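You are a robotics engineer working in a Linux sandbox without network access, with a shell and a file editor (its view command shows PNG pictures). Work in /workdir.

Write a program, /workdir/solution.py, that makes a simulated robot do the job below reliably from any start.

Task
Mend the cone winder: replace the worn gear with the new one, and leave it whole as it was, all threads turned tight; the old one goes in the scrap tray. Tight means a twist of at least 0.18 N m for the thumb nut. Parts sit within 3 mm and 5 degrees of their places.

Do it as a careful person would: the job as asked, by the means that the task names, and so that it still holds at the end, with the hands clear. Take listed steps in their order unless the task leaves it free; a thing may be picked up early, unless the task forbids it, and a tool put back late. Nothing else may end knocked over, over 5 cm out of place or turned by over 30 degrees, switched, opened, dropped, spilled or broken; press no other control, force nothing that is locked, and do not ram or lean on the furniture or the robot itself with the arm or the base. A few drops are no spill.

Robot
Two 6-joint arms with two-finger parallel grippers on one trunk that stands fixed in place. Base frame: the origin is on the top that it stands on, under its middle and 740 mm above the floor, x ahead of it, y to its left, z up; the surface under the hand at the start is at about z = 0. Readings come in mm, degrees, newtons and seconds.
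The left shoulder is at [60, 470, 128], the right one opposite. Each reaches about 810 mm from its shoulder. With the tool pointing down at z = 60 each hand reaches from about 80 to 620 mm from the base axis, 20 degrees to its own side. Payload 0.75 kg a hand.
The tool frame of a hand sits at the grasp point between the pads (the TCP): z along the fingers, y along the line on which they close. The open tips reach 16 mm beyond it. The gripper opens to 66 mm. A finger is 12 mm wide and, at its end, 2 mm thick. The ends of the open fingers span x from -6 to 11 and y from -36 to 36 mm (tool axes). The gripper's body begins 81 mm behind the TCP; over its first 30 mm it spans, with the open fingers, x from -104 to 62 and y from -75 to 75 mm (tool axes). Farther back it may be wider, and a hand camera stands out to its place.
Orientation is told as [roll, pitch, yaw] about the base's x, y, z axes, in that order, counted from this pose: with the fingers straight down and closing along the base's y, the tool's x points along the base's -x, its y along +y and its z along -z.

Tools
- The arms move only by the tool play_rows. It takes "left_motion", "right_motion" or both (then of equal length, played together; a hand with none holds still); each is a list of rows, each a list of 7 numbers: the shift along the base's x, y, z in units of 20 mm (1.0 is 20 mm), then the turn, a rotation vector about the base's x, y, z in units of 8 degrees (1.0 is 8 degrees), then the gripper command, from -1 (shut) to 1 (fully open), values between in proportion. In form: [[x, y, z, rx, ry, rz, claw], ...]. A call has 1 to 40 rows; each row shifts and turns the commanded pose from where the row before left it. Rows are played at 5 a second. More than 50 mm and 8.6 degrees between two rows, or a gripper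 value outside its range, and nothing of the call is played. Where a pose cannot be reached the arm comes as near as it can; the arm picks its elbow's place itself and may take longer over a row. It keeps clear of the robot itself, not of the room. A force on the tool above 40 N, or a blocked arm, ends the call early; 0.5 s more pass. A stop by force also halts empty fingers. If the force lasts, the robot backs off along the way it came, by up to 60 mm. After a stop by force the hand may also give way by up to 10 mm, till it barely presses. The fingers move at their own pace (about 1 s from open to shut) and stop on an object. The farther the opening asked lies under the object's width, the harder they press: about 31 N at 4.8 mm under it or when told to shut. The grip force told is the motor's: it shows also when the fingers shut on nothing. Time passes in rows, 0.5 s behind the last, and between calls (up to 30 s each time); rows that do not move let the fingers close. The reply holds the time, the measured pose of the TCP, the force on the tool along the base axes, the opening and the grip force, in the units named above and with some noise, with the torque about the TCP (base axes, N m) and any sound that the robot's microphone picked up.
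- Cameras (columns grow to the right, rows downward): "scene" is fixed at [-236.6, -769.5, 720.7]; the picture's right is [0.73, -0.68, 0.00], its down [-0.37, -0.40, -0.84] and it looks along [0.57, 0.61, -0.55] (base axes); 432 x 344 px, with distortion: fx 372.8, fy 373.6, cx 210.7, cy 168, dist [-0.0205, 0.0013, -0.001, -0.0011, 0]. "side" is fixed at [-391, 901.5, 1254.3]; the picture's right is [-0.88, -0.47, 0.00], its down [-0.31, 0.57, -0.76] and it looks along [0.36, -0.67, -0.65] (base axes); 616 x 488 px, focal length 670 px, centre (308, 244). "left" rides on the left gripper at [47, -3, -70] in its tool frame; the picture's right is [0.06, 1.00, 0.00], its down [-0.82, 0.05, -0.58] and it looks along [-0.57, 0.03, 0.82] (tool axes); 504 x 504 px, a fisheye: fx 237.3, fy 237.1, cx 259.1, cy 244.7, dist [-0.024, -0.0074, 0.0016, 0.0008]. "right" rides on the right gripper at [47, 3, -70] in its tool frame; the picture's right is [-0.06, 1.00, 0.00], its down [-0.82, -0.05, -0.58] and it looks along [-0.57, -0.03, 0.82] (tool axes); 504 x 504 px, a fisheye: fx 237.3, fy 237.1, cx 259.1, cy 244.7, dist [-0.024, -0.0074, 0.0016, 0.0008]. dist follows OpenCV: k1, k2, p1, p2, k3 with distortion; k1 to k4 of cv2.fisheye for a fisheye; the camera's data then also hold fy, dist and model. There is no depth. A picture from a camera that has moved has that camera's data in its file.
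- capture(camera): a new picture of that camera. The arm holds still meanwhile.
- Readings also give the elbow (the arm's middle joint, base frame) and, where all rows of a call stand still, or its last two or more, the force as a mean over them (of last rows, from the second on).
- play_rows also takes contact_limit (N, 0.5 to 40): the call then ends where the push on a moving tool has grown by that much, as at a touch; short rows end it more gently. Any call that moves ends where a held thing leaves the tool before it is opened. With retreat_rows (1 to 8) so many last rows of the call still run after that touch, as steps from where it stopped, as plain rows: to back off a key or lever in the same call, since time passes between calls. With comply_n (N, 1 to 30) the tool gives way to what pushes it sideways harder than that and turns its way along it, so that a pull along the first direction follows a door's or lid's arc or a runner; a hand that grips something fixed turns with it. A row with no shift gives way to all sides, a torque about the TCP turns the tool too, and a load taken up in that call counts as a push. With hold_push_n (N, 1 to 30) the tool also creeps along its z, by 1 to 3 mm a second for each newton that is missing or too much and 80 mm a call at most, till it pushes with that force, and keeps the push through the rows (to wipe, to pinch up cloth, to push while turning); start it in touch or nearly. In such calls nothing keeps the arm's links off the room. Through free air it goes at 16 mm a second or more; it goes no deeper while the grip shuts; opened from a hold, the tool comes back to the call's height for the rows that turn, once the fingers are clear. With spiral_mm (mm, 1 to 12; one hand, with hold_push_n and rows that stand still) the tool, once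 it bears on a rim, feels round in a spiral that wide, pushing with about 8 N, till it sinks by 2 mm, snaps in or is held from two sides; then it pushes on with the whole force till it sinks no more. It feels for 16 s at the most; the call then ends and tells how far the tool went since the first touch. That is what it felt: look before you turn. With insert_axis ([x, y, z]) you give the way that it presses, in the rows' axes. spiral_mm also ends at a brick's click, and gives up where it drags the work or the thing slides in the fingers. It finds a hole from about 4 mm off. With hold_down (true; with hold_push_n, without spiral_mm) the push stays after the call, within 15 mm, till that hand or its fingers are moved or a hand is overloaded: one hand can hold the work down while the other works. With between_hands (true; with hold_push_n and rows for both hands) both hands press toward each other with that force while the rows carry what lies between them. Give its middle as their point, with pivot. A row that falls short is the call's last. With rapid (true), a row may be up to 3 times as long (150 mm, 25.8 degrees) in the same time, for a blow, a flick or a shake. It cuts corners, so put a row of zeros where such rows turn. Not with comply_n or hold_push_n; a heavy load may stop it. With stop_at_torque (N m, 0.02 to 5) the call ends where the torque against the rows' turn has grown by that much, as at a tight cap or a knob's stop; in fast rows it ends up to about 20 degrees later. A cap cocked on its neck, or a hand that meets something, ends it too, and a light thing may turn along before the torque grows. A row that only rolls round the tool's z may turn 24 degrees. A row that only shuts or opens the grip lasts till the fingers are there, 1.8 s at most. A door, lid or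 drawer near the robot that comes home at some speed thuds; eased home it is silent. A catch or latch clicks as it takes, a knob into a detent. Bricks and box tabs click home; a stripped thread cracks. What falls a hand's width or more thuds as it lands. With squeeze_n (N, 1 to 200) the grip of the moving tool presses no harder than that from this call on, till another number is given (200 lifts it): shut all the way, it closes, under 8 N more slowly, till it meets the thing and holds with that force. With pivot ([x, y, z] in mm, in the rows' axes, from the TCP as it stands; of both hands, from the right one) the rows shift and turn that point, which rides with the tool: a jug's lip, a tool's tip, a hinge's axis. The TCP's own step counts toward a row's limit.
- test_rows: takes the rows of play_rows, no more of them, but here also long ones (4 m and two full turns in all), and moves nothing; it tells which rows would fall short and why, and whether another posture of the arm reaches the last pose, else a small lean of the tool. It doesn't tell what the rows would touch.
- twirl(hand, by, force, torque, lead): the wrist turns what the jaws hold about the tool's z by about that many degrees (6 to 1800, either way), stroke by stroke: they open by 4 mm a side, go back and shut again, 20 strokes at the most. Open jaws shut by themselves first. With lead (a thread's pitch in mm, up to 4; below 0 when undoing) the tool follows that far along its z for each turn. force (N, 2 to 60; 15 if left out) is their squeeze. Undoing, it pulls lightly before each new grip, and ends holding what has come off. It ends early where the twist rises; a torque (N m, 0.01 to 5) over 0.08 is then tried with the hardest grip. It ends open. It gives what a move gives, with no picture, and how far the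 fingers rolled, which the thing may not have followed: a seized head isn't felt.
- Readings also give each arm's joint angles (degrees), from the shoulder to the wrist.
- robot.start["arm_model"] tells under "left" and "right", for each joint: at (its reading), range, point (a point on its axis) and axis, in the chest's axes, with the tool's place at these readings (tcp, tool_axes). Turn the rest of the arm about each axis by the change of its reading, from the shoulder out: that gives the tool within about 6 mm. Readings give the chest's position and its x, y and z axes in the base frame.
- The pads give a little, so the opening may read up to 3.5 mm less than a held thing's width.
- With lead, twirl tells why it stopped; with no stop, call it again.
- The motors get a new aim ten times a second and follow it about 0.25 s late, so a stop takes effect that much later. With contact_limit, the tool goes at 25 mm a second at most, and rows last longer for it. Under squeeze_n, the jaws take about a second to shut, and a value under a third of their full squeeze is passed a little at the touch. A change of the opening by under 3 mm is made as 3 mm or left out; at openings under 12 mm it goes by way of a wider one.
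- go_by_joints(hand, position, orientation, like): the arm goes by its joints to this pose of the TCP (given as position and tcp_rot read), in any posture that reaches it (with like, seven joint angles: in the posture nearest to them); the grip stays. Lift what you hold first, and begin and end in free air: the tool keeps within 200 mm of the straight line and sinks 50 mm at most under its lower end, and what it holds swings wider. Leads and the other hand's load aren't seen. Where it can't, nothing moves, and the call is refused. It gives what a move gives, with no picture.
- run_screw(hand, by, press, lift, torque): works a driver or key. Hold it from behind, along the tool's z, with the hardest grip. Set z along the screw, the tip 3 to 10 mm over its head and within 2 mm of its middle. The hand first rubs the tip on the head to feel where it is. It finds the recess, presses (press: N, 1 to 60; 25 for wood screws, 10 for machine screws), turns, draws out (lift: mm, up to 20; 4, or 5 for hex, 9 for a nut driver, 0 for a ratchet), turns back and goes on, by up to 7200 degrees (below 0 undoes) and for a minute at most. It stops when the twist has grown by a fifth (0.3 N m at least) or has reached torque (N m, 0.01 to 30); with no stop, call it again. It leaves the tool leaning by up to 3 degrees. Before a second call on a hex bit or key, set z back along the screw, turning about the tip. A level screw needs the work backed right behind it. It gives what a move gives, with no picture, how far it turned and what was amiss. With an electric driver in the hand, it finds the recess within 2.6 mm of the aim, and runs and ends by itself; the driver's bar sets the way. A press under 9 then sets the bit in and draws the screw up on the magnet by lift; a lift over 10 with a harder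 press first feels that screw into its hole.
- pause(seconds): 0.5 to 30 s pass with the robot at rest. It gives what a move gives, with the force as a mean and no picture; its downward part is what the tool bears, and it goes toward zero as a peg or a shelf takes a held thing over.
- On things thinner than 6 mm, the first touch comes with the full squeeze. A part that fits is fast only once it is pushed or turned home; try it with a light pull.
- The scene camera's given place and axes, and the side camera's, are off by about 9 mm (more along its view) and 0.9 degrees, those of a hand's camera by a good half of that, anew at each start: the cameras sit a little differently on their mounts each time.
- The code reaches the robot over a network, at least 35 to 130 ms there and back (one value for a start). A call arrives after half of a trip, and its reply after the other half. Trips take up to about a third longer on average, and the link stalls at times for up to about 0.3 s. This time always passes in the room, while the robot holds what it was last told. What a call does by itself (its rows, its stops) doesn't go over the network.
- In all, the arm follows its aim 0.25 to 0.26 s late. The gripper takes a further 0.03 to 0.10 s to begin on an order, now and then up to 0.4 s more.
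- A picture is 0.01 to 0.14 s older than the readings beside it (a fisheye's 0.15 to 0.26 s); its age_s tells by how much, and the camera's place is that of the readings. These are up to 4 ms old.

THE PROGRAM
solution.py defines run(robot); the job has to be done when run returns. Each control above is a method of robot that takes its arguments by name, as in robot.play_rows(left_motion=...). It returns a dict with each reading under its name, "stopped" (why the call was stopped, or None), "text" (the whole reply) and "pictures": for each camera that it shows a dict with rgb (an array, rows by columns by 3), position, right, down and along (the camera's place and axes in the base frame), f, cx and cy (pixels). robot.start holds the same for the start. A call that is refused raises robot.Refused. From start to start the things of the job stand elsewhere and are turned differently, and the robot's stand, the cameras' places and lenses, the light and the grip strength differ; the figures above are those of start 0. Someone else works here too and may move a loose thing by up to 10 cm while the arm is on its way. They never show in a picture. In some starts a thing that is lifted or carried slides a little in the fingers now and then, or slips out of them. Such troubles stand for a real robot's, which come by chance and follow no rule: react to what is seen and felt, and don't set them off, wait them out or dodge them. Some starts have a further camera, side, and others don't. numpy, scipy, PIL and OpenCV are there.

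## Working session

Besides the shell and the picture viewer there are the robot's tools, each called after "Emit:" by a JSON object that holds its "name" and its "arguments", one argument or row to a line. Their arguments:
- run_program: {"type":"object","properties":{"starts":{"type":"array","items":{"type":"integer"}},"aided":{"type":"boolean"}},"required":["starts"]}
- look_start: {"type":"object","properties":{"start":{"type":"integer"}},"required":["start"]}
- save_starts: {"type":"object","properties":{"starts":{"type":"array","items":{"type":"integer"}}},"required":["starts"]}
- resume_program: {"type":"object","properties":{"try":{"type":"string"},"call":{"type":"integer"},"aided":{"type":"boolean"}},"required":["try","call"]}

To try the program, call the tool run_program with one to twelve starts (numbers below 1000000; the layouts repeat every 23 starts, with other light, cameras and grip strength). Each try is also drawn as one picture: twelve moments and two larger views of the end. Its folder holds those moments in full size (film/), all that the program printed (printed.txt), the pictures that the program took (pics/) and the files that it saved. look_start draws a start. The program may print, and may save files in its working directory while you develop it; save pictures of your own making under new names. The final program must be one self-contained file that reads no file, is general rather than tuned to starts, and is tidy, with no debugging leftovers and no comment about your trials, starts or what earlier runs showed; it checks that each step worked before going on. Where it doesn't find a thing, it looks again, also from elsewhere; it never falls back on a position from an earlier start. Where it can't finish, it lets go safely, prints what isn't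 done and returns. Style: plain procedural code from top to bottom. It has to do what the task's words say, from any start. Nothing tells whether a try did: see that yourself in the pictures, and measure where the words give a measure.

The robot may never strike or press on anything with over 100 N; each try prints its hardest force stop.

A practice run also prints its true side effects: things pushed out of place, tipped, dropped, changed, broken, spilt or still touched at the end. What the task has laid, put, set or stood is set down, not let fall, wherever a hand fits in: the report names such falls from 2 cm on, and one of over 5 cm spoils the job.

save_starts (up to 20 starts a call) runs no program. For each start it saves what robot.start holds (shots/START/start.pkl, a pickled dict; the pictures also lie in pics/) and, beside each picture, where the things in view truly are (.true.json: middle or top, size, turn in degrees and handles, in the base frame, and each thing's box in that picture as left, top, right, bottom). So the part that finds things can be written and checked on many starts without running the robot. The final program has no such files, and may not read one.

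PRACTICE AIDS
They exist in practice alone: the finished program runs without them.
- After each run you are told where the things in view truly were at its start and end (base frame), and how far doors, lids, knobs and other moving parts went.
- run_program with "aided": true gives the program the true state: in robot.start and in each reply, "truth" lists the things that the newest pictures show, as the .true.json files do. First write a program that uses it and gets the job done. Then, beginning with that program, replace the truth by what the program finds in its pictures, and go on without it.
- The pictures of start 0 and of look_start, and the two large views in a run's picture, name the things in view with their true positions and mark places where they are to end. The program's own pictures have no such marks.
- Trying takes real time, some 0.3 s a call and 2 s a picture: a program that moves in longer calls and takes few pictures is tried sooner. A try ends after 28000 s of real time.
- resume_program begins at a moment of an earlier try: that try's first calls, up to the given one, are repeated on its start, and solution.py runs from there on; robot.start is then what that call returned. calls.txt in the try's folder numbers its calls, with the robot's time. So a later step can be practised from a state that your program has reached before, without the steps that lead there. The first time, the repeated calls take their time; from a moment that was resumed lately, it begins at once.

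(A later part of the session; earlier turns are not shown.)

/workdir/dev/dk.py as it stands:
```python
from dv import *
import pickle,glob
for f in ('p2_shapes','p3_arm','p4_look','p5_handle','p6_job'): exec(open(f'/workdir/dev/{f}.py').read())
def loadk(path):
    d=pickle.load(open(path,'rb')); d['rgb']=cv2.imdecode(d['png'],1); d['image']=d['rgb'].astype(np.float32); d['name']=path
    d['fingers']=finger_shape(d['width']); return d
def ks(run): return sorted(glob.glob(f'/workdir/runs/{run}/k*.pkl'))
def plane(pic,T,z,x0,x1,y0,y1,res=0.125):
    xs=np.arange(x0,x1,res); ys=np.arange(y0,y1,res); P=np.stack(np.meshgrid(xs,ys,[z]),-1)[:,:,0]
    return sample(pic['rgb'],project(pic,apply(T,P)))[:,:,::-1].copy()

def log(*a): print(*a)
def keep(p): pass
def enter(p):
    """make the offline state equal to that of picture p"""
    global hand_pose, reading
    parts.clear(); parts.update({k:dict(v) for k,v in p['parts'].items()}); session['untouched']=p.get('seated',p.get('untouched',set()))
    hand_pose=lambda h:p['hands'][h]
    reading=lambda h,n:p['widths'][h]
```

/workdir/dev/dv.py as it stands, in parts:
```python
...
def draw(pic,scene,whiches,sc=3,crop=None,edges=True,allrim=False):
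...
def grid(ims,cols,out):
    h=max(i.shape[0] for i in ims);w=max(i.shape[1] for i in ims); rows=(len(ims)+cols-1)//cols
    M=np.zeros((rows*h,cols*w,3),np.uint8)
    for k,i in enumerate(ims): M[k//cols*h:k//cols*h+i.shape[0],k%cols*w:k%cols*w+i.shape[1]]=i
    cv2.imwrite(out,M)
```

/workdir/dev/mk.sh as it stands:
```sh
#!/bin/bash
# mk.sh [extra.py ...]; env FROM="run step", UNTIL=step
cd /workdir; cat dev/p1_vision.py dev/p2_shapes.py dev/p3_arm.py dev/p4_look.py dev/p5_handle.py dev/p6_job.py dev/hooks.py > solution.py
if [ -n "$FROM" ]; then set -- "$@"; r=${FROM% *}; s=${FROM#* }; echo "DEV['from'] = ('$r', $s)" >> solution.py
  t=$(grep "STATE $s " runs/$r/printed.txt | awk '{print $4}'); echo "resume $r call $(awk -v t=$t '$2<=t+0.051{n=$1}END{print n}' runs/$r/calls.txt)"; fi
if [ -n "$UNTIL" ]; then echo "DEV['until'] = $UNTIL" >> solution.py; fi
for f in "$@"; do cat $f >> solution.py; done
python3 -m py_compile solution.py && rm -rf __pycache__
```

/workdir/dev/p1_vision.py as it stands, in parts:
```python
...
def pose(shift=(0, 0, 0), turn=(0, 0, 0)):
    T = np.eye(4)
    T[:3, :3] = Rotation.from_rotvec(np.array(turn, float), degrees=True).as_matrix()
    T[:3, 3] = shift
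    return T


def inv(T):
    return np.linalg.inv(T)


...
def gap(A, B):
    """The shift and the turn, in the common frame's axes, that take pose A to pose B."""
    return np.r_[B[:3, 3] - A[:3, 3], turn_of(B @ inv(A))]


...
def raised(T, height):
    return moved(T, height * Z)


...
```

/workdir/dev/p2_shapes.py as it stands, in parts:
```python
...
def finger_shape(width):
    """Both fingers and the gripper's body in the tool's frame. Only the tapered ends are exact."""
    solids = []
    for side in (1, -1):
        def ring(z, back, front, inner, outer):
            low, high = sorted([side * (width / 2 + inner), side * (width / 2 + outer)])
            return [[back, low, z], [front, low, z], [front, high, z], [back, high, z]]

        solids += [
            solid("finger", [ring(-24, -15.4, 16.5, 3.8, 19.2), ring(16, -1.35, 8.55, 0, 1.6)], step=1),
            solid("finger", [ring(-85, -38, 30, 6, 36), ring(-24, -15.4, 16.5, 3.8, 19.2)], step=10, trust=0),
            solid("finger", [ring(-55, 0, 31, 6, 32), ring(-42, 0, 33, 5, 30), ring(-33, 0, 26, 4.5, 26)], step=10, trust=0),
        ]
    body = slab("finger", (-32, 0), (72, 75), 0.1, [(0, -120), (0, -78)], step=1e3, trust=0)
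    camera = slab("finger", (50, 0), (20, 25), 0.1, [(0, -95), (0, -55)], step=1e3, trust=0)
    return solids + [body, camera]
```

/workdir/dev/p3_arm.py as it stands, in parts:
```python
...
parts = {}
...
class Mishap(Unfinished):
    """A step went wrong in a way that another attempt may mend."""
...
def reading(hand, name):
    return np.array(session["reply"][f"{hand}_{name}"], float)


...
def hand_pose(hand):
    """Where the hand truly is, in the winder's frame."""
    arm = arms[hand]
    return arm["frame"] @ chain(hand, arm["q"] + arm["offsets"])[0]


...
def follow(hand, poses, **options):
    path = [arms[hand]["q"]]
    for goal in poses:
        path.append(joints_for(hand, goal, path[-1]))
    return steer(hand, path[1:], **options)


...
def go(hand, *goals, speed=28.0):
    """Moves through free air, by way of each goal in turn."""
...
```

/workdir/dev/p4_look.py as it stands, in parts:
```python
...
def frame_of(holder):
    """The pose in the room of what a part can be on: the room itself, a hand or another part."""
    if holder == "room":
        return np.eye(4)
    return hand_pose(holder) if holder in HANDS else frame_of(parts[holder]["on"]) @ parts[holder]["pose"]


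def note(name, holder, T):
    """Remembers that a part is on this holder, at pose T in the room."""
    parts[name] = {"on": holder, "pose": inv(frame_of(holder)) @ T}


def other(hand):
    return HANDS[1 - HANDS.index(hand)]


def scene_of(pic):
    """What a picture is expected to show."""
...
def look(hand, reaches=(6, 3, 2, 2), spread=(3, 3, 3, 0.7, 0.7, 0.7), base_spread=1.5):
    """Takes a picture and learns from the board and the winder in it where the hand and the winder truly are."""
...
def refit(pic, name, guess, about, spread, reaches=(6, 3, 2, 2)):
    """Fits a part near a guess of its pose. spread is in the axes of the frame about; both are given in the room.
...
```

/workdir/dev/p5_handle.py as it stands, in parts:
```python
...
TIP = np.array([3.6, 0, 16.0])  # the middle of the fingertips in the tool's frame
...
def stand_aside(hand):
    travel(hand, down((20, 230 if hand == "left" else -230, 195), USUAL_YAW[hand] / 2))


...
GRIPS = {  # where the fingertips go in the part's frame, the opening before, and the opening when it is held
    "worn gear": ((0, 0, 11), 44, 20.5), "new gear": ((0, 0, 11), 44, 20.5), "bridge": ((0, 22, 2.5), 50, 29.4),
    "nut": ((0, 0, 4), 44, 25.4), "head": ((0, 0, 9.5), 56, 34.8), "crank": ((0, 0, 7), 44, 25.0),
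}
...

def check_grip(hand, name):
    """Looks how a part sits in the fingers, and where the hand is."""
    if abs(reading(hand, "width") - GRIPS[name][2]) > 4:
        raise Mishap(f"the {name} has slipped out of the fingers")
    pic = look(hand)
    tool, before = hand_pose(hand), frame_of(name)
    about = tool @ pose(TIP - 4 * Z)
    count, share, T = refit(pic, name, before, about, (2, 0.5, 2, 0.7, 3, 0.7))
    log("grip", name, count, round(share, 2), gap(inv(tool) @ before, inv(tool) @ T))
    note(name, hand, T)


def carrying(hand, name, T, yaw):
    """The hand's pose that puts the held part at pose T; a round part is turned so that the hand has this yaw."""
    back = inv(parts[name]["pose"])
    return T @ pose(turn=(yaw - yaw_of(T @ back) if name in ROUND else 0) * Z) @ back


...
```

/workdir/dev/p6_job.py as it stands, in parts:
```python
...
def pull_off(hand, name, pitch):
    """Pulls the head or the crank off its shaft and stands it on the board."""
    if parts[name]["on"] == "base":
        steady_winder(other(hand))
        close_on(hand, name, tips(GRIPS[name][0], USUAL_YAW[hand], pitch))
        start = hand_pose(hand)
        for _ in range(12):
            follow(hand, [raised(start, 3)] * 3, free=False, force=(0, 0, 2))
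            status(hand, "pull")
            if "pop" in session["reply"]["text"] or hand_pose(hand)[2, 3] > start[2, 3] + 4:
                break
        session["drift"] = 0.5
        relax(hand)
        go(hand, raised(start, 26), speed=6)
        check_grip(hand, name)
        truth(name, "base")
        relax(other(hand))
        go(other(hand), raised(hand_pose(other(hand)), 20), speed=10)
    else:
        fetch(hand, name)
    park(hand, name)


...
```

View /workdir/runs/022_start0/film.png

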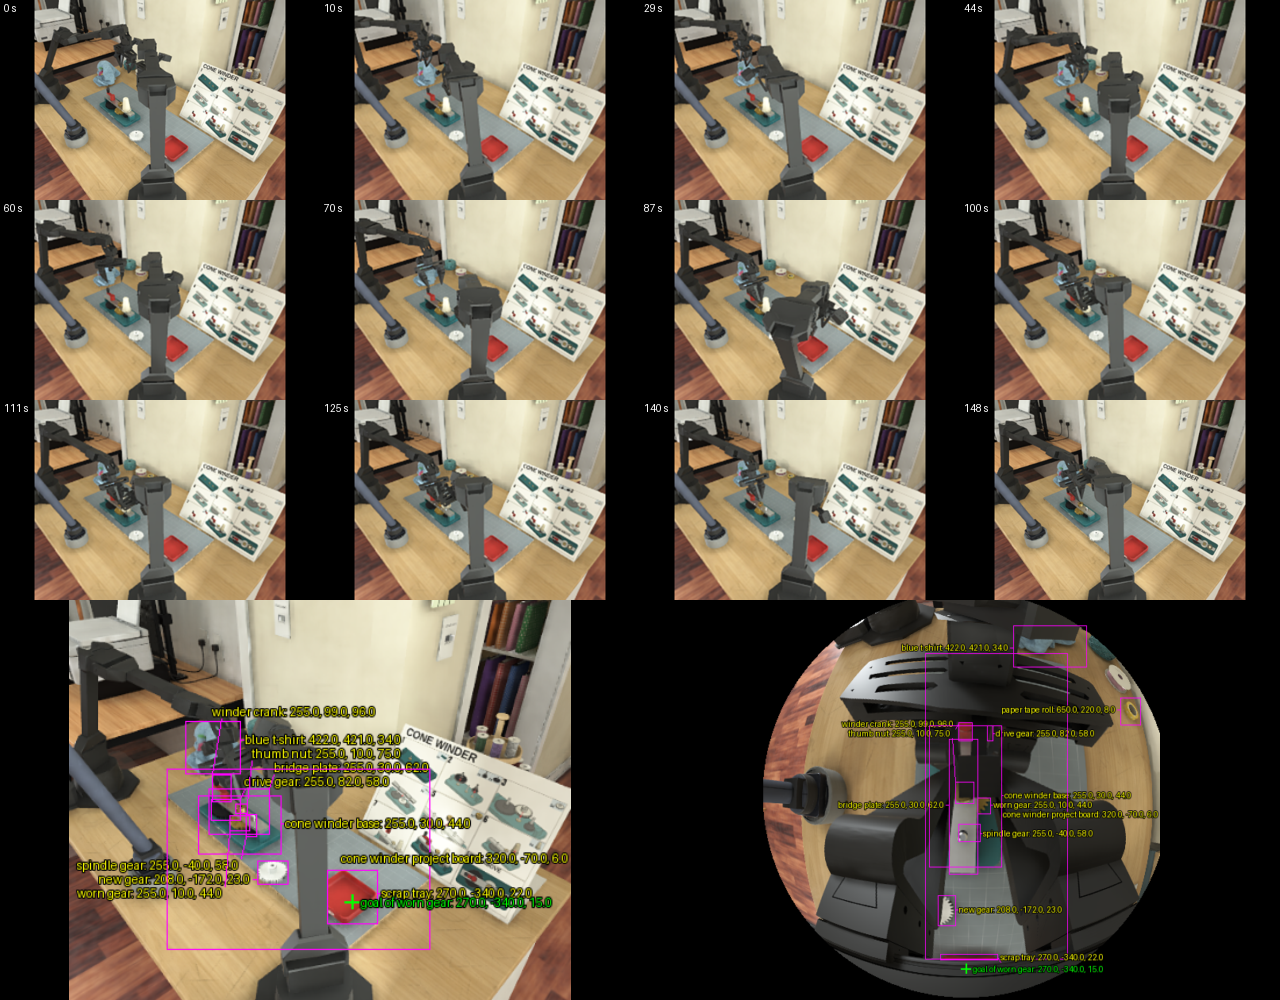

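```bash
cd /workdir && ls runs/022_start0/k* | tail -5 && cat > /tmp/t1.py <<'EOF'
exec(open('/workdir/dev/dk.py').read())
F=ks('022_start0')
ims=[]
for f in F[-3:]:
    p=loadk(f); enter(p); p['fingers']=finger_shape(p['width'])
    sc=scene_of(p)
    ims.append(draw(p,sc,['head'],sc=2,crop=(130,100,390,400),allrim=True))
grid(ims,3,'/workdir/v/a.png')
EOF
python3 /tmp/t1.py
```

```text
runs/022_start0/k0080.4_12.pkl
runs/022_start0/k0094.3_13.pkl
runs/022_start0/k0096.4_14.pkl
runs/022_start0/k0122.9_15.pkl
runs/022_start0/k0132.8_16.pklTraceback (most recent call last):
  File "/tmp/t1.py", line 1, in <module>
    exec(open('/workdir/dev/dk.py').read())
    ~~~~^^^^^^^^^^^^^^^^^^^^^^^^^^^^^^^^^^^
  File "<string>", line 1, in <module>
ModuleNotFoundError: No module named 'dv'
```

View /workdir/v/a.png

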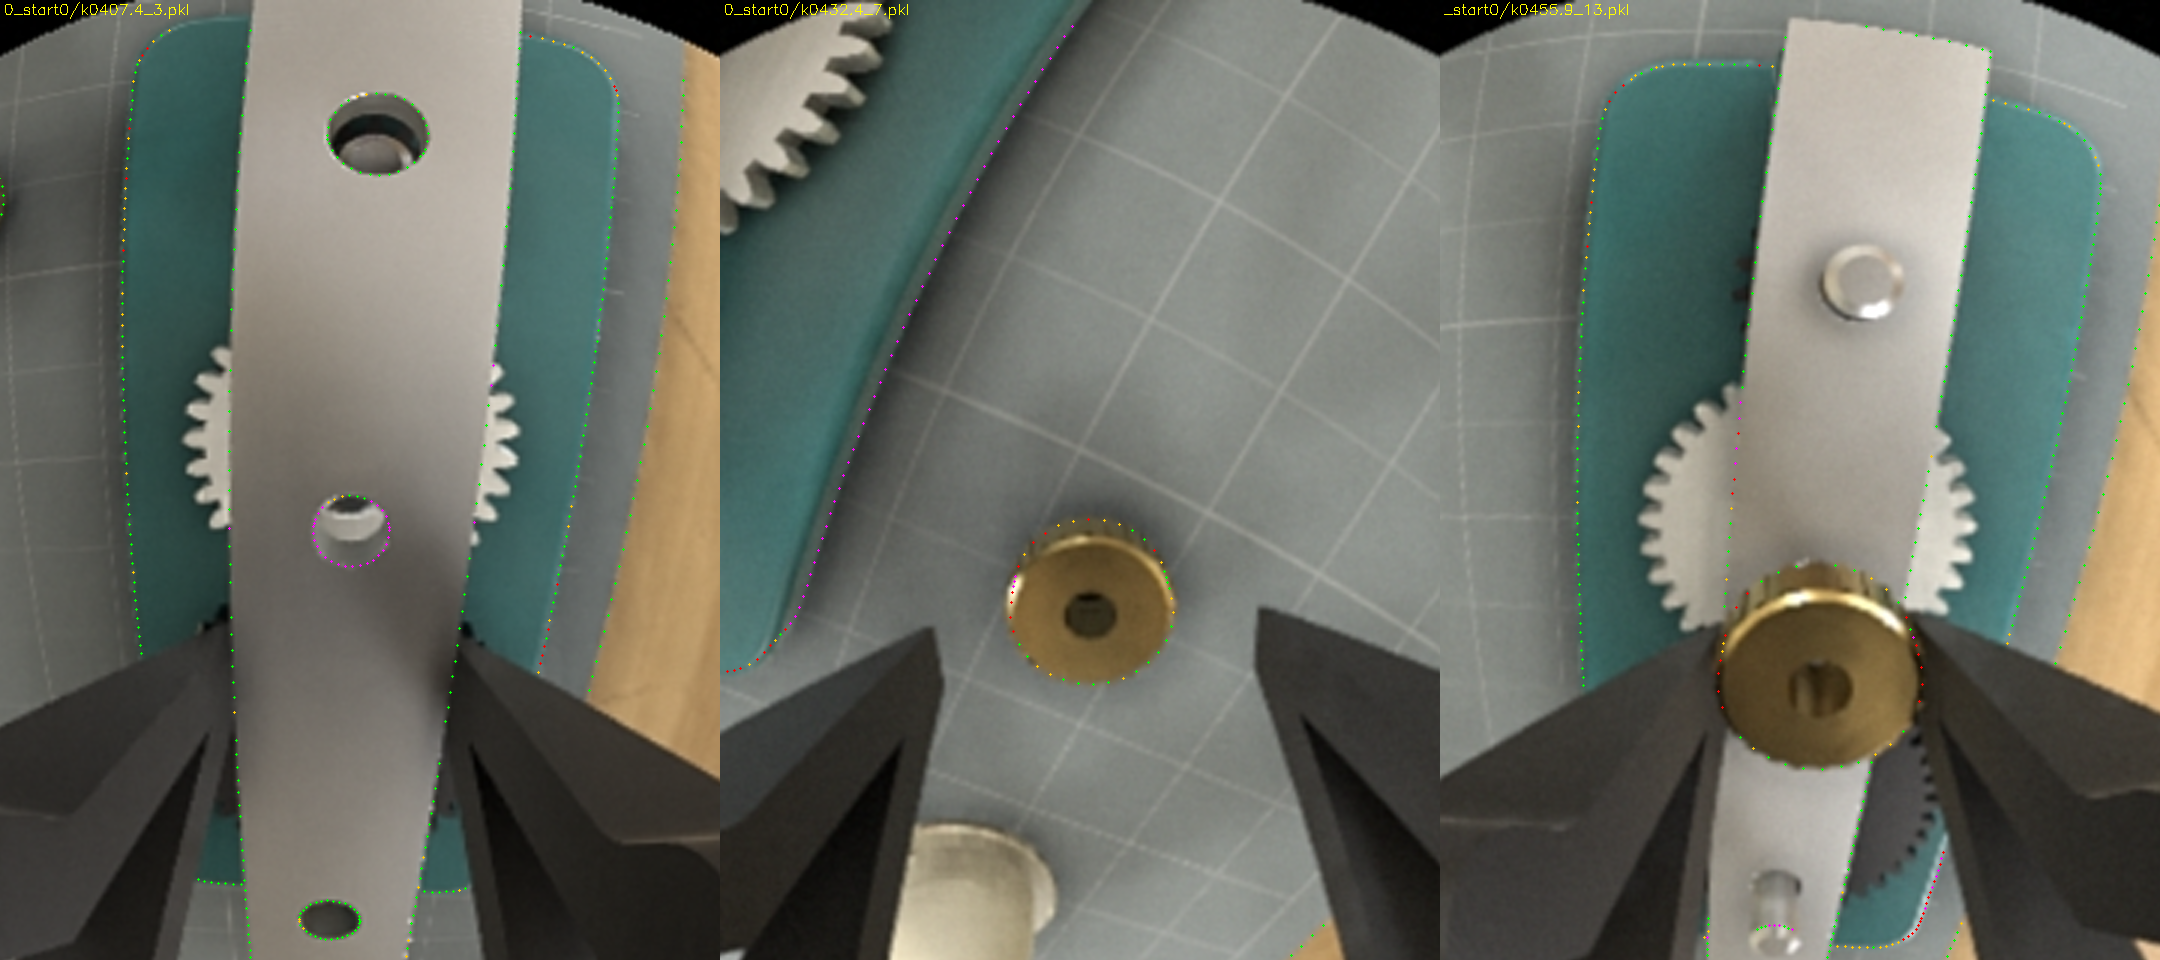

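```bash
cd /workdir && sed -i '1i import sys; sys.path.insert(0,"/workdir/dev")' dev/dk.py && python3 /tmp/t1.py
```

```text
(no output)
```

View /workdir/v/a.png

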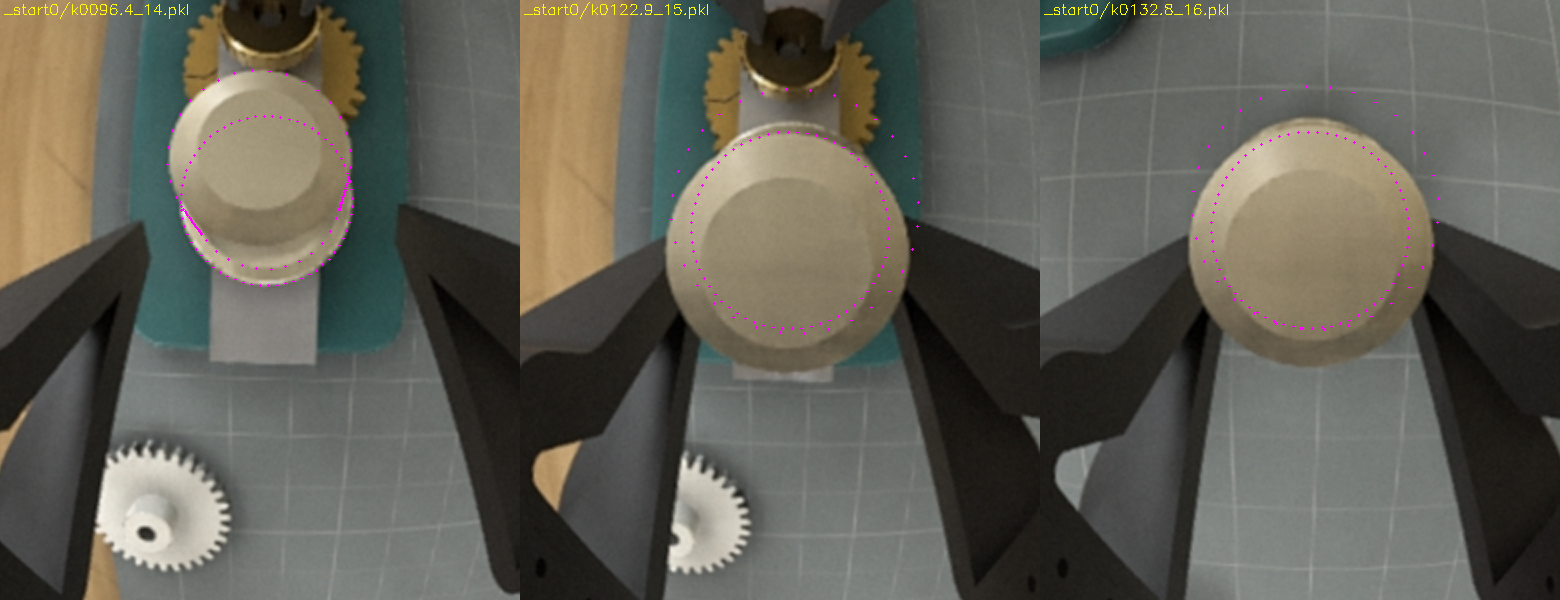

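```bash
cd /workdir && python3 - <<'EOF'
s=open('dev/p2_shapes.py').read()
s=s.replace('''[(0, -120), (0, -78)], step=1e3''','''[(0, -260), (0, -78)], step=1e3''')
open('dev/p2_shapes.py','w').write(s)
s=open('dev/p5_handle.py').read()
a=s.index('def check_grip'); b=s.index('def carrying')
s=s[:a]+'''def fit_held(pic, name):
    """Fits a held part where it was in the fingers; failing that, also slid and turned between them."""
    before = frame_of(name)
    about = hand_pose(pic["hand"]) @ pose(TIP - 4 * Z)
    best = refit(pic, name, before, about, (1.5, 0.5, 1.5, 0.7, 2, 0.7))
    if best[1] < 0.7:
        slides = [pose((x, 0, z), (0, tilt, 0)) for x in (0, -7, 7) for z in (0, 6) for tilt in (0, -9, 9, -20, 20)]
        fits = [refit(pic, name, about @ slide @ inv(about) @ before, about, (4, 0.5, 4, 1, 7, 1), (12, 6, 3, 2, 2))
                for slide in slides]
        found = max(fits, key=lambda found: found[1] * min(found[0], 60))
        best = found if found[1] > best[1] + 0.1 else best
    return best


def check_grip(hand, name):
    """Looks how a part sits in the fingers, and where the hand is."""
    if abs(reading(hand, "width") - GRIPS[name][2]) > 4:
        raise Mishap(f"the {name} has slipped out of the fingers")
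    count, share, T = fit_held(look(hand), name)
    log("grip", name, count, round(share, 2), gap(parts[name]["pose"], inv(hand_pose(hand)) @ T))
    note(name, hand, T)


'''+s[b:]
open('dev/p5_handle.py','w').write(s)
s=open('dev/p6_job.py').read()
s=s.replace('''            follow(hand, [raised(start, 3)] * 3, free=False, force=(0, 0, 2))
''','''            risen = hand_pose(hand)[2, 3] - start[2, 3]
            follow(hand, [raised(start, risen + 1.5)] * 3, free=False, force=(0, 0, 2.5))
''').replace('''start[2, 3] + 4:
                break''','''start[2, 3] + 7:
                break''').replace('''        go(other(hand), raised(hand_pose(other(hand)), 20), speed=10)
''','''        go(other(hand), hand_pose(other(hand)) @ pose(-60 * Z), speed=14)
        stand_aside(other(hand))
''')
open('dev/p6_job.py','w').write(s)
EOF
cat > /tmp/t1.py <<'EOF'
exec(open('/workdir/dev/dk.py').read())
import time
F=ks('022_start0')
ims=[]
for f,n in [(F[-2],'head'),(F[-1],'head'),(ks('021_start0')[0],'nut')]:
    p=loadk(f); enter(p); p['fingers']=finger_shape(p['width'])
    t=time.time(); c,s,T=fit_held(p,n); print(c,s,gap(parts[n]['pose'],inv(hand_pose(p['hand']))@T),T[:3,3],time.time()-t); note(n,p['hand'],T)
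    sc=scene_of(p)
    ims.append(draw(p,sc,[n],sc=2,crop=(130,100,390,400)))
grid(ims,3,'/workdir/v/a.png')
EOF
python3 /tmp/t1.py;  FROM="022_start0 3" dev/mk.sh
```

```text
27 0.5510204081632653 [ 1.06  0.14  5.53 -0.16  7.97 -0.04] [  0.72 -47.65  88.25] 0.7633066177368164
27 0.5869565217391305 [1.96 0.09 4.8  0.1  7.64 0.1 ] [ 107.95 -154.37   26.14] 0.574028491973877
57 0.5428571428571428 [ 2.64 -0.02 -1.12 -0.06 19.88  0.01] [ 4.55 11.64 69.06] 0.7526991367340088
resume 022_start0 call 34
```

View /workdir/v/a.png

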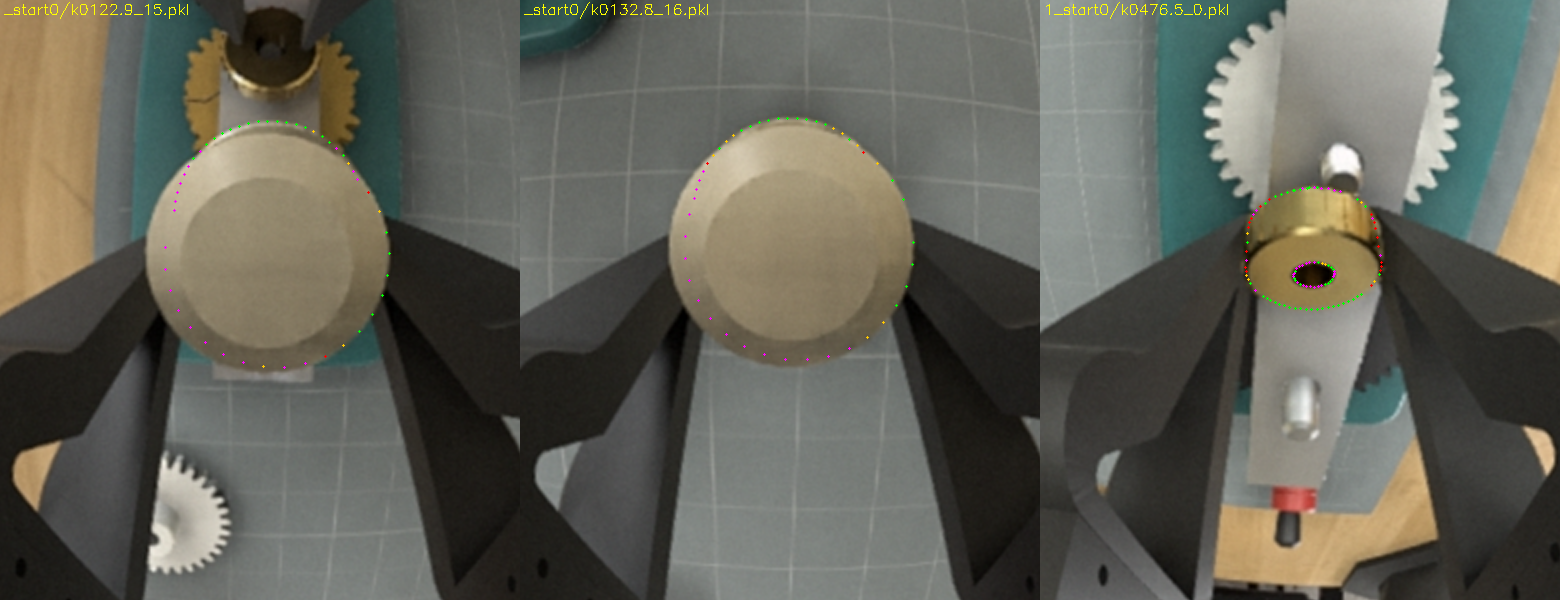

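Emit:
{"name": "resume_program", "arguments": {
  "try": "022_start0",
  "call": 34,
  "aided": true
}}

```text
start 0: the program crashed; ended at 390 s after 209 calls; force stops 0; side effects: winder bridge is still touched; picture: runs/023_start0/film.png
truly, at the start (base frame, mm): drive gear middle [255.0, 82.0, 58.0], turned -90.0 degrees; spindle gear middle [255.0, -40.0, 58.0], turned -90.0 degrees; new gear middle [208.0, -172.0, 23.0], turned -121.0 degrees; bridge plate middle [255.0, 30.0, 62.0], turned -90.0 degrees; thumb nut middle [255.0, 10.0, 75.0], turned -90.0 degrees; winding head middle [255.0, -40.0, 104.0], turned -90.0 degrees; winder crank middle [255.0, 99.0, 96.0], turned -90.0 degrees; worn gear middle [255.0, 10.0, 44.0], turned -84.0 degrees; scrap tray top [270.0, -340.0, 15.0], turned -90.0 degrees; cone winder base middle [255.0, 30.0, 44.0], turned -90.0 degrees; cone winder project board middle [320.0, -70.0, 6.0], turned -90.0 degrees; scrap tray middle [270.0, -340.0, 22.0], turned -90.0 degrees; cone winder leaflet middle [574.0, -405.0, 133.0], turned -90.0 degrees; paper tape roll middle [650.0, 220.0, 8.0], turned -90.0 degrees; blue t-shirt middle [422.0, 421.0, 34.0], its own corners (two of the hem, then the upper outer ends) [[422.0, 352.0, 2.0], [422.0, 409.0, 1.0], [516.0, 450.0, 1.0], [340.0, 362.0, 5.0]], the middle of its top edge [427.0, 512.0, 2.0], 21% lying open; ribbon reel middle [640.0, 315.0, 11.0], turned -20.0 degrees
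truly, at the end (base frame, mm): drive gear middle [254.0, 79.0, 58.0], turned -91.0 degrees; spindle gear middle [254.0, -43.0, 58.0], turned -93.0 degrees; new gear middle [208.0, -172.0, 23.0], turned -121.0 degrees; bridge plate middle [250.0, 25.0, 105.0], turned -91.0 degrees; thumb nut middle [360.0, -59.0, 19.0], turned -160.0 degrees; winding head middle [366.0, -150.0, 46.0], turned -96.0 degrees; winder crank middle [244.0, 208.0, 33.0], turned -89.0 degrees; worn gear middle [254.0, 7.0, 44.0], turned -85.0 degrees; scrap tray top [270.0, -340.0, 15.0], turned -90.0 degrees; cone winder project board middle [320.0, -70.0, 6.0], turned -90.0 degrees; cone winder base middle [254.0, 27.0, 44.0], turned -90.0 degrees; scrap tray middle [270.0, -340.0, 22.0], turned -90.0 degrees; cone winder leaflet middle [574.0, -405.0, 133.0], turned -90.0 degrees; paper tape roll middle [650.0, 220.0, 8.0], turned -90.0 degrees; blue t-shirt middle [422.0, 421.0, 34.0], its own corners (two of the hem, then the upper outer ends) [[422.0, 352.0, 2.0], [422.0, 409.0, 1.0], [516.0, 450.0, 1.0], [340.0, 362.0, 5.0]], the middle of its top edge [427.0, 512.0, 2.0], 21% lying open
ght bo36/1.00 ba69/0.84 br0/0.00 [ 1.54  0.68 -0.78 -0.06 -0.03 -0.07] [110. -71.  49.] [-0.57 -0.39 -0.12] [-0.1  -0.22 -0.03]
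[351] grip nut 51 0.5 [-0.35  0.22 -0.    0.01  0.1  -0.01]
[355] down nut right [105.97 -68.49  30.39] [-0.66 -0.22  5.04] F [0.8, 0.7, 12.7] M [-0.01, 0.11, -0.04] w 25.2 30.7 None []
[359] STATE 7 358.8
[359] STEP 8 take_bridge_off left
[360] travel left [  4. 238. 178.] [ -0.  60. 119.] 90 at 178
[369] look left bo133/0.99 ba197/0.89 br201/0.98 [-0.37  1.46 -0.71 -0.13 -0.15  0.  ] [ 11.  73. 118.] [-1.16 -1.37 -0.18] [-0.41 -0.4  -0.11]
[371] look left bo119/1.00 ba189/0.90 br201/0.97 [-0.42  1.02 -0.4  -0.08 -0.17 -0.04] [ 8. 50. 89.] [-1.27 -1.63 -0.19] [-0.52 -0.72 -0.13]
[382] shut bridge left [-0.34 33.83 70.92] [-23.71  23.58  87.98] F [0.1, -0.5, 0.7] M [-0.04, -0.05, 0.04] w 29.4 31.0 None []
[384] lift left [-0.85 34.3  71.22] [-23.41  23.69  88.56] F [1.5, -3.6, -1.9] M [-0.05, -0.12, 0.02] w 29.4 30.8 None []
[386] lift left [-1.06 32.86 82.11] [-22.47  24.06  87.71] F [0.5, 0.6, -5.4] M [-0.05, -0.05, 0.05] w 29.4 31.1 None []
[388] lift left [ -2.94  32.23 104.35] [-23.62  24.69  87.2 ] F [1.3, -1.0, -3.7] M [0.02, 0.07, -0.03] w 29.4 31.4 None []
[389] look left bo87/1.00 ba115/0.87 [-0.49  1.21 -0.79 -0.17 -0.02 -0.02] [ -5.  31. 115.] [-1.29 -1.6  -0.2 ] [-0.59 -0.94 -0.14]
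[389] grip bridge 270 0.87 [ 1.04  0.05  0.2   0.05  0.13 -0.01]
Traceback (most recent call last):
  File "solution.py", line 1456, in run
    try: _run(robot)
         ~~~~^^^^^^^
  File "solution.py", line 1404, in run
    persist(take_bridge_off, "left")
    ~~~~~~~^^^^^^^^^^^^^^^^^^^^^^^^^
  File "solution.py", line 1452, in persist
    _persist(step, *arguments); save_state(DEV["step"])
    ~~~~~~~~^^^^^^^^^^^^^^^^^^
  File "solution.py", line 1393, in persist
    return step(*arguments)
  File "solution.py", line 1367, in take_bridge_off
    set_down(hand, "bridge", parking_place(hand, "bridge"))
    ~~~~~~~~^^^^^^^^^^^^^^^^^^^^^^^^^^^^^^^^^^^^^^^^^^^^^^^
  File "solution.py", line 1177, in set_down
    travel(hand, raised(goal, 16))
    ~~~~~~^^^^^^^^^^^^^^^^^^^^^^^^
  File "solution.py", line 1030, in travel
    raise Unfinished(f"the {hand} hand has no clear way")
<run_path>.Unfinished: the left hand has no clear way
```

```bash
cd /workdir && cut -c1-190 runs/023_start0/printed.txt | grep -v "^  " | head -150
```

```text
[76] STEP 4 pull_off right head 30
[77] travel left [  4.  42. 177.] [  1.  13. 116.] 85 at 177
[80] look left bo93/1.00 ba127/0.95 br75/1.00 nu62/0.74 he84/0.99 cr80/0.83 [ 0.24 -0.09  0.88 -0.08 -0.12  0.01] [  3.  17. 119.] [-0.11 -0.09 -0.03] [-0.01 -0.    0.  ]
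[89] steady left [ 0.2  12.76 98.58] [-15.15  16.21  84.13] F [1.2, -0.8, 22.4] M [0.07, 0.11, -0.01] w 16.2 0.0 None []
[90] travel right [  25. -366.  135.] [  3. -88. 138.] -85 at 138
[94] look right bo123/0.77 ba136/0.86 br28/1.00 nu23/0.38 he74/0.97 cr13/1.00 [ 0.06 -0.14  0.05  0.09 -0.09 -0.08] [  2. -89. 128.] [-0.23  0.03  0.09] [-0.02 -0.   -0.  ]
[96] look right bo99/0.91 ba107/0.79 br51/1.00 nu44/0.53 he51/1.00 cr12/1.00 [ 0.18  0.15  0.27 -0.04 -0.05 -0.02] [  2. -68. 110.] [-0.01 -0.05  0.03] [-0.03 -0.01  0.01]
[103] shut head right [  1.71 -59.3   91.45] [ 22.98  24.81 -82.58] F [0.9, 0.8, -0.5] M [-0.01, 0.07, 0.0] w 34.6 30.9 None []
[104] pull right [  1.46 -59.68  91.76] [ 22.84  24.29 -82.89] F [-1.8, -0.1, -6.5] M [-0.14, 0.0, 0.01] w 34.6 30.7 None []
[105] pull right [  1.3  -60.25  91.86] [ 22.71  24.65 -82.7 ] F [-2.4, 2.8, -16.6] M [-0.02, -0.09, -0.03] w 34.6 31.1 None []
[107] pull right [  1.32 -60.27  92.23] [ 22.67  24.8  -82.57] F [-3.5, -0.9, -17.2] M [-0.17, -0.04, -0.01] w 34.6 31.5 None []
[108] pull right [  1.27 -60.17  92.32] [ 22.61  24.36 -82.86] F [-2.9, -1.5, -12.5] M [-0.13, 0.12, 0.07] w 34.6 30.6 None []
[109] pull right [  0.88 -59.98  92.49] [ 22.64  24.36 -82.23] F [-3.5, -0.8, -16.4] M [-0.24, 0.13, 0.12] w 34.6 30.8 None []
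[110] pull right [  1.11 -59.75  92.93] [ 22.68  24.81 -82.57] F [-4.6, -4.4, -18.1] M [-0.33, 0.09, 0.12] w 34.6 31.0 None []
[112] pull right [  2.   -58.87  93.25] [ 22.69  25.17 -83.74] F [-6.9, -6.3, -18.8] M [-0.36, 0.16, 0.19] w 34.6 31.1 None []
[113] pull right [  1.55 -60.64  93.68] [ 22.82  24.12 -82.57] F [2.0, 9.4, -13.3] M [0.0, 0.04, -0.01] w 34.6 30.5 None []
[114] pull right [  1.39 -60.61  93.98] [ 22.78  24.51 -82.2 ] F [-0.8, 6.3, -19.0] M [-0.05, -0.09, 0.0] w 34.6 31.2 None []
[115] pull right [  1.63 -60.48  94.41] [ 22.55  25.25 -83.53] F [-3.1, 3.1, -20.6] M [-0.17, -0.03, 0.01] w 34.6 31.0 None []
[116] pull right [  1.34 -60.32  94.69] [ 22.94  24.14 -82.49] F [-1.1, 4.0, -17.9] M [-0.11, 0.13, 0.03] w 34.6 30.6 None []
[118] pull right [  2.1  -58.91  95.08] [ 22.36  24.95 -82.52] F [-6.5, -7.8, -4.7] M [-0.14, 0.03, 0.0] w 34.6 30.8 None []
[121] look right bo66/1.00 ba84/0.83 br29/0.81 nu30/0.43 cr0/0.00 [-0.09  0.16  0.13 -0.04  0.03 -0.06] [  3. -62. 115.] [-0.12 -0.06  0.08] [-0.03 -0.02  0.01]
[121] grip head 36 0.82 [2.23 0.   1.75 0.35 6.38 0.2 ]
[121] TRUE winding head [258.0, -43.0, 127.0] -93.0 6
[121] TRUE cone winder base [255.0, 30.0, 44.0] -90.0 0
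[125] travel left [  1.  30. 148.] [ 20. 230. 195.] 45 at 195
[129] travel right [  3. -62. 115.] [ 111. -170.   51.] -86 at 125
[132] look right bo41/0.56 ba19/0.79 br12/1.00 nu0/0.00 cr0/0.00 [-0.32  0.33  0.03  0.12 -0.03 -0.05] [ 111. -171.   50.] [ 0.01 -0.17  0.12] [-0.06 -0.09  0.05]
[132] grip head 37 0.8 [0.27 0.03 0.06 0.02 0.02 0.01]
[136] down head right [ 111.02 -169.53   35.34] [ 18.72  19.39 -84.  ] F [-0.3, -2.9, 7.6] M [-0.1, -0.06, 0.0] w 34.4 30.8 None []
[140] STATE 4 139.6
[140] STEP 5 pull_off left crank 10
[141] travel right [ 112. -185.   66.] [  1. -16. 115.] -85 at 115
[145] look right bo139/1.00 ba129/0.83 br123/1.00 nu70/0.89 cr98/0.87 [-0.04 -0.   -0.21  0.   -0.01 -0.05] [  2. -18. 113.] [ 0.03 -0.13  0.03] [-0.06 -0.09  0.05]
[152] steady right [  1.23 -16.78  97.43] [ 26.17  28.45 -82.31] F [1.3, 1.3, 20.3] M [0.1, 0.09, -0.01] w 16.4 0.1 None []
[153] travel left [  8. 219. 187.] [ -0.  88. 145.] 90 at 187
[157] look left bo123/1.00 ba159/0.93 br97/0.97 nu73/0.77 cr100/0.92 [ 0.37 -0.03  0.01  0.13 -0.01 -0.  ] [  8.  93. 148.] [ 0.14 -0.08  0.02] [ 0.   -0.12  0.06]
[159] look left bo109/1.00 ba145/0.94 br96/0.98 nu60/0.70 cr110/0.93 [ 0.22 -0.02  0.14  0.05 -0.04 -0.04] [  2.  87. 109.] [-0.05 -0.05 -0.01] [ 0.03 -0.11  0.04]
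[173] shut crank left [-0.66 79.38 90.03] [-7.81  7.55 89.41] F [-1.3, 1.5, 0.6] M [-0.1, -0.07, 0.01] w 24.9 31.3 None []
[174] pull left [-0.43 79.81 90.63] [-7.65  7.55 89.42] F [0.4, -1.3, -11.9] M [-0.14, 0.01, 0.03] w 24.9 31.4 None []
[176] pull left [-0.42 79.89 90.65] [-7.73  7.47 89.43] F [2.5, -0.7, -14.9] M [0.04, -0.01, 0.03] w 24.9 30.8 None []
[177] pull left [ 0.43 78.23 97.32] [-8.36  7.73 89.37] F [-2.5, 4.5, -3.3] M [0.07, 0.01, 0.02] w 24.9 30.9 None ['heard: pop']
[180] look left bo80/1.00 ba133/0.92 br73/1.00 nu72/0.83 [-0.4  -0.15 -0.43  0.01 -0.02 -0.03] [ -2.  77. 115.] [-0.09 -0.28  0.  ] [ 0.02 -0.1   0.04]
[180] grip crank 97 0.8 [ 0.11 -0.01 -0.46  0.25 -0.43 -0.15]
[180] TRUE winder crank [252.0, 96.0, 120.0] -90.0 1
[180] TRUE cone winder base [255.0, 30.0, 44.0] -90.0 0
[184] travel right [  5. -55. 147.] [  20. -230.  195.] -42 at 195
[188] travel left [ -2.  77. 115.] [-10. 194.  48.] 89 at 125
[192] look left bo68/1.00 ba83/0.78 br22/0.61 nu0/0.00 [ 0.84 -0.11 -0.11  0.02 -0.09 -0.11] [ -5. 219.  39.] [0.16 0.82 0.05] [ 0.09 -0.15  0.02]
[192] grip crank 111 0.9 [-0.08 -0.03  0.02  0.13 -0.44 -0.03]
[197] down crank left [-10.94 190.66  34.82] [-31.91  32.14  85.55] F [-3.1, 1.6, 0.1] M [0.01, -0.06, 0.06] w 24.9 30.7 None []
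[200] STATE 5 200.4
[200] STEP 6 stand_aside left
[200] travel left [-15. 204.  70.] [ 20. 230. 195.] 45 at 195
[206] STATE 6 205.9
[206] STEP 7 take_nut_off right
[207] travel right [  22. -231.  198.] [ -0.  -3. 112.] -98 at 198
[211] look right bo116/0.99 ba154/0.89 br141/0.97 [-0.33 -0.06 -0.53  0.04 -0.01 -0.01] [ -6.  -1. 107.] [-0.13  0.07 -0.02] [0.19 0.08 0.01]
[220] shut right [-0.88 -4.66 87.46] [ -0.35  -0.5  -97.96] F [-0.9, -2.0, -0.1] M [0.05, -0.14, 0.04] w 25.7 30.6 None []
[224] rolled right [-3.21 -4.64 88.39] [  -0.64   -0.98 -128.63] F [-2.0, -2.4, 8.5] M [-0.09, 0.08, -0.04] w 25.4 31.7 None []
[224] TRUE thumb nut [254.0, 8.0, 76.0] -114.0 0
[244] shut right [-1.42 -4.14 86.04] [ -0.41  -1.12 -97.95] F [1.5, 2.7, 0.1] M [-0.07, 0.12, -0.02] w 25.4 31.5 None []
[248] rolled right [-2.45 -3.72 87.22] [  -0.15   -1.43 -128.4 ] F [-1.8, -2.4, 5.3] M [0.15, -0.05, -0.04] w 25.4 31.5 None []
[248] TRUE thumb nut [254.0, 7.0, 77.0] -144.0 0
[264] shut right [-1.57 -3.97 89.61] [  0.12  -1.56 -97.72] F [-0.9, 0.4, 0.0] M [-0.02, 0.03, -0.05] w 25.4 30.8 None []
[268] rolled right [-2.08 -3.36 90.11] [   0.57   -1.49 -128.49] F [-0.4, -4.0, 5.6] M [0.23, 0.13, -0.04] w 25.4 30.9 None []
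[268] TRUE thumb nut [254.0, 7.0, 78.0] -174.0 0
[280] shut right [-1.41 -2.63 89.48] [  0.66  -1.81 -97.99] F [0.7, 5.1, 0.6] M [-0.05, 0.14, -0.05] w 25.3 30.6 None []
[284] rolled right [-1.61 -2.53 90.86] [   1.05   -1.65 -128.87] F [-0.6, -0.2, -2.3] M [0.33, 0.09, -0.05] w 25.3 31.1 None []
[284] TRUE thumb nut [254.0, 7.0, 79.0] 157.0 0
[296] shut right [-1.48 -3.94 91.57] [  0.44  -1.58 -97.71] F [0.4, 1.4, -0.8] M [-0.04, 0.09, 0.03] w 25.4 31.2 None []
[300] rolled right [-2.09 -3.44 92.05] [   0.79   -1.37 -128.79] F [-1.6, -3.2, 5.2] M [0.17, 0.09, -0.05] w 25.4 31.1 None []
[300] TRUE thumb nut [254.0, 7.0, 80.0] 127.0 0
[312] shut right [-1.34 -3.19 92.44] [  0.2   -0.6  -98.15] F [0.1, 3.4, 0.3] M [-0.08, 0.15, -0.01] w 25.3 30.8 None []
[316] rolled right [-1.52 -3.1  93.52] [   0.1    -0.21 -128.85] F [-4.7, -5.2, -0.2] M [0.26, 0.15, -0.06] w 25.2 31.4 None []
[316] TRUE thumb nut [254.0, 7.0, 81.0] 96.0 0
[330] shut right [-1.04 -3.58 93.24] [ -0.57   0.78 -98.01] F [1.8, 5.7, 2.5] M [-0.06, 0.01, 0.05] w 25.3 31.0 None []
[334] rolled right [-1.44 -3.77 94.05] [  -0.8     0.81 -128.5 ] F [0.6, 3.4, 1.3] M [-0.02, 0.05, -0.01] w 25.3 30.4 None []
[334] TRUE thumb nut [254.0, 7.0, 82.0] 67.0 2
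[335] pull right [-0.95 -3.84 97.22] [  -0.41    1.11 -128.1 ] F [1.9, 2.6, -2.0] M [0.09, -0.03, -0.02] w 25.3 30.5 None []
[337] look right bo119/1.00 ba151/0.84 br57/0.49 [ 0.18  1.87 -0.22 -0.01  0.1   0.04] [ -1.  -6. 108.] [-0.76 -0.46 -0.15] [ 0.12  0.07 -0.  ]
[337] grip nut 33 0.34 [-2.19  0.15 -1.79  0.02 -0.35  0.  ]
[337] travel right [ -1.  -6. 108.] [107. -69.  45.] 5 at 118
[351] look right bo36/1.00 ba69/0.84 br0/0.00 [ 1.54  0.68 -0.78 -0.06 -0.03 -0.07] [110. -71.  49.] [-0.57 -0.39 -0.12] [-0.1  -0.22 -0.03]
[351] grip nut 51 0.5 [-0.35  0.22 -0.    0.01  0.1  -0.01]
[355] down nut right [105.97 -68.49  30.39] [-0.66 -0.22  5.04] F [0.8, 0.7, 12.7] M [-0.01, 0.11, -0.04] w 25.2 30.7 None []
[359] STATE 7 358.8
[359] STEP 8 take_bridge_off left
[360] travel left [  4. 238. 178.] [ -0.  60. 119.] 90 at 178
[369] look left bo133/0.99 ba197/0.89 br201/0.98 [-0.37  1.46 -0.71 -0.13 -0.15  0.  ] [ 11.  73. 118.] [-1.16 -1.37 -0.18] [-0.41 -0.4  -0.11]
[371] look left bo119/1.00 ba189/0.90 br201/0.97 [-0.42  1.02 -0.4  -0.08 -0.17 -0.04] [ 8. 50. 89.] [-1.27 -1.63 -0.19] [-0.52 -0.72 -0.13]
[382] shut bridge left [-0.34 33.83 70.92] [-23.71  23.58  87.98] F [0.1, -0.5, 0.7] M [-0.04, -0.05, 0.04] w 29.4 31.0 None []
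[384] lift left [-0.85 34.3  71.22] [-23.41  23.69  88.56] F [1.5, -3.6, -1.9] M [-0.05, -0.12, 0.02] w 29.4 30.8 None []
[386] lift left [-1.06 32.86 82.11] [-22.47  24.06  87.71] F [0.5, 0.6, -5.4] M [-0.05, -0.05, 0.05] w 29.4 31.1 None []
[388] lift left [ -2.94  32.23 104.35] [-23.62  24.69  87.2 ] F [1.3, -1.0, -3.7] M [0.02, 0.07, -0.03] w 29.4 31.4 None []
[389] look left bo87/1.00 ba115/0.87 [-0.49  1.21 -0.79 -0.17 -0.02 -0.02] [ -5.  31. 115.] [-1.29 -1.6  -0.2 ] [-0.59 -0.94 -0.14]
[389] grip bridge 270 0.87 [ 1.04  0.05  0.2   0.05  0.13 -0.01]
Traceback (most recent call last):
<run_path>.Unfinished: the left hand has no clear way
```

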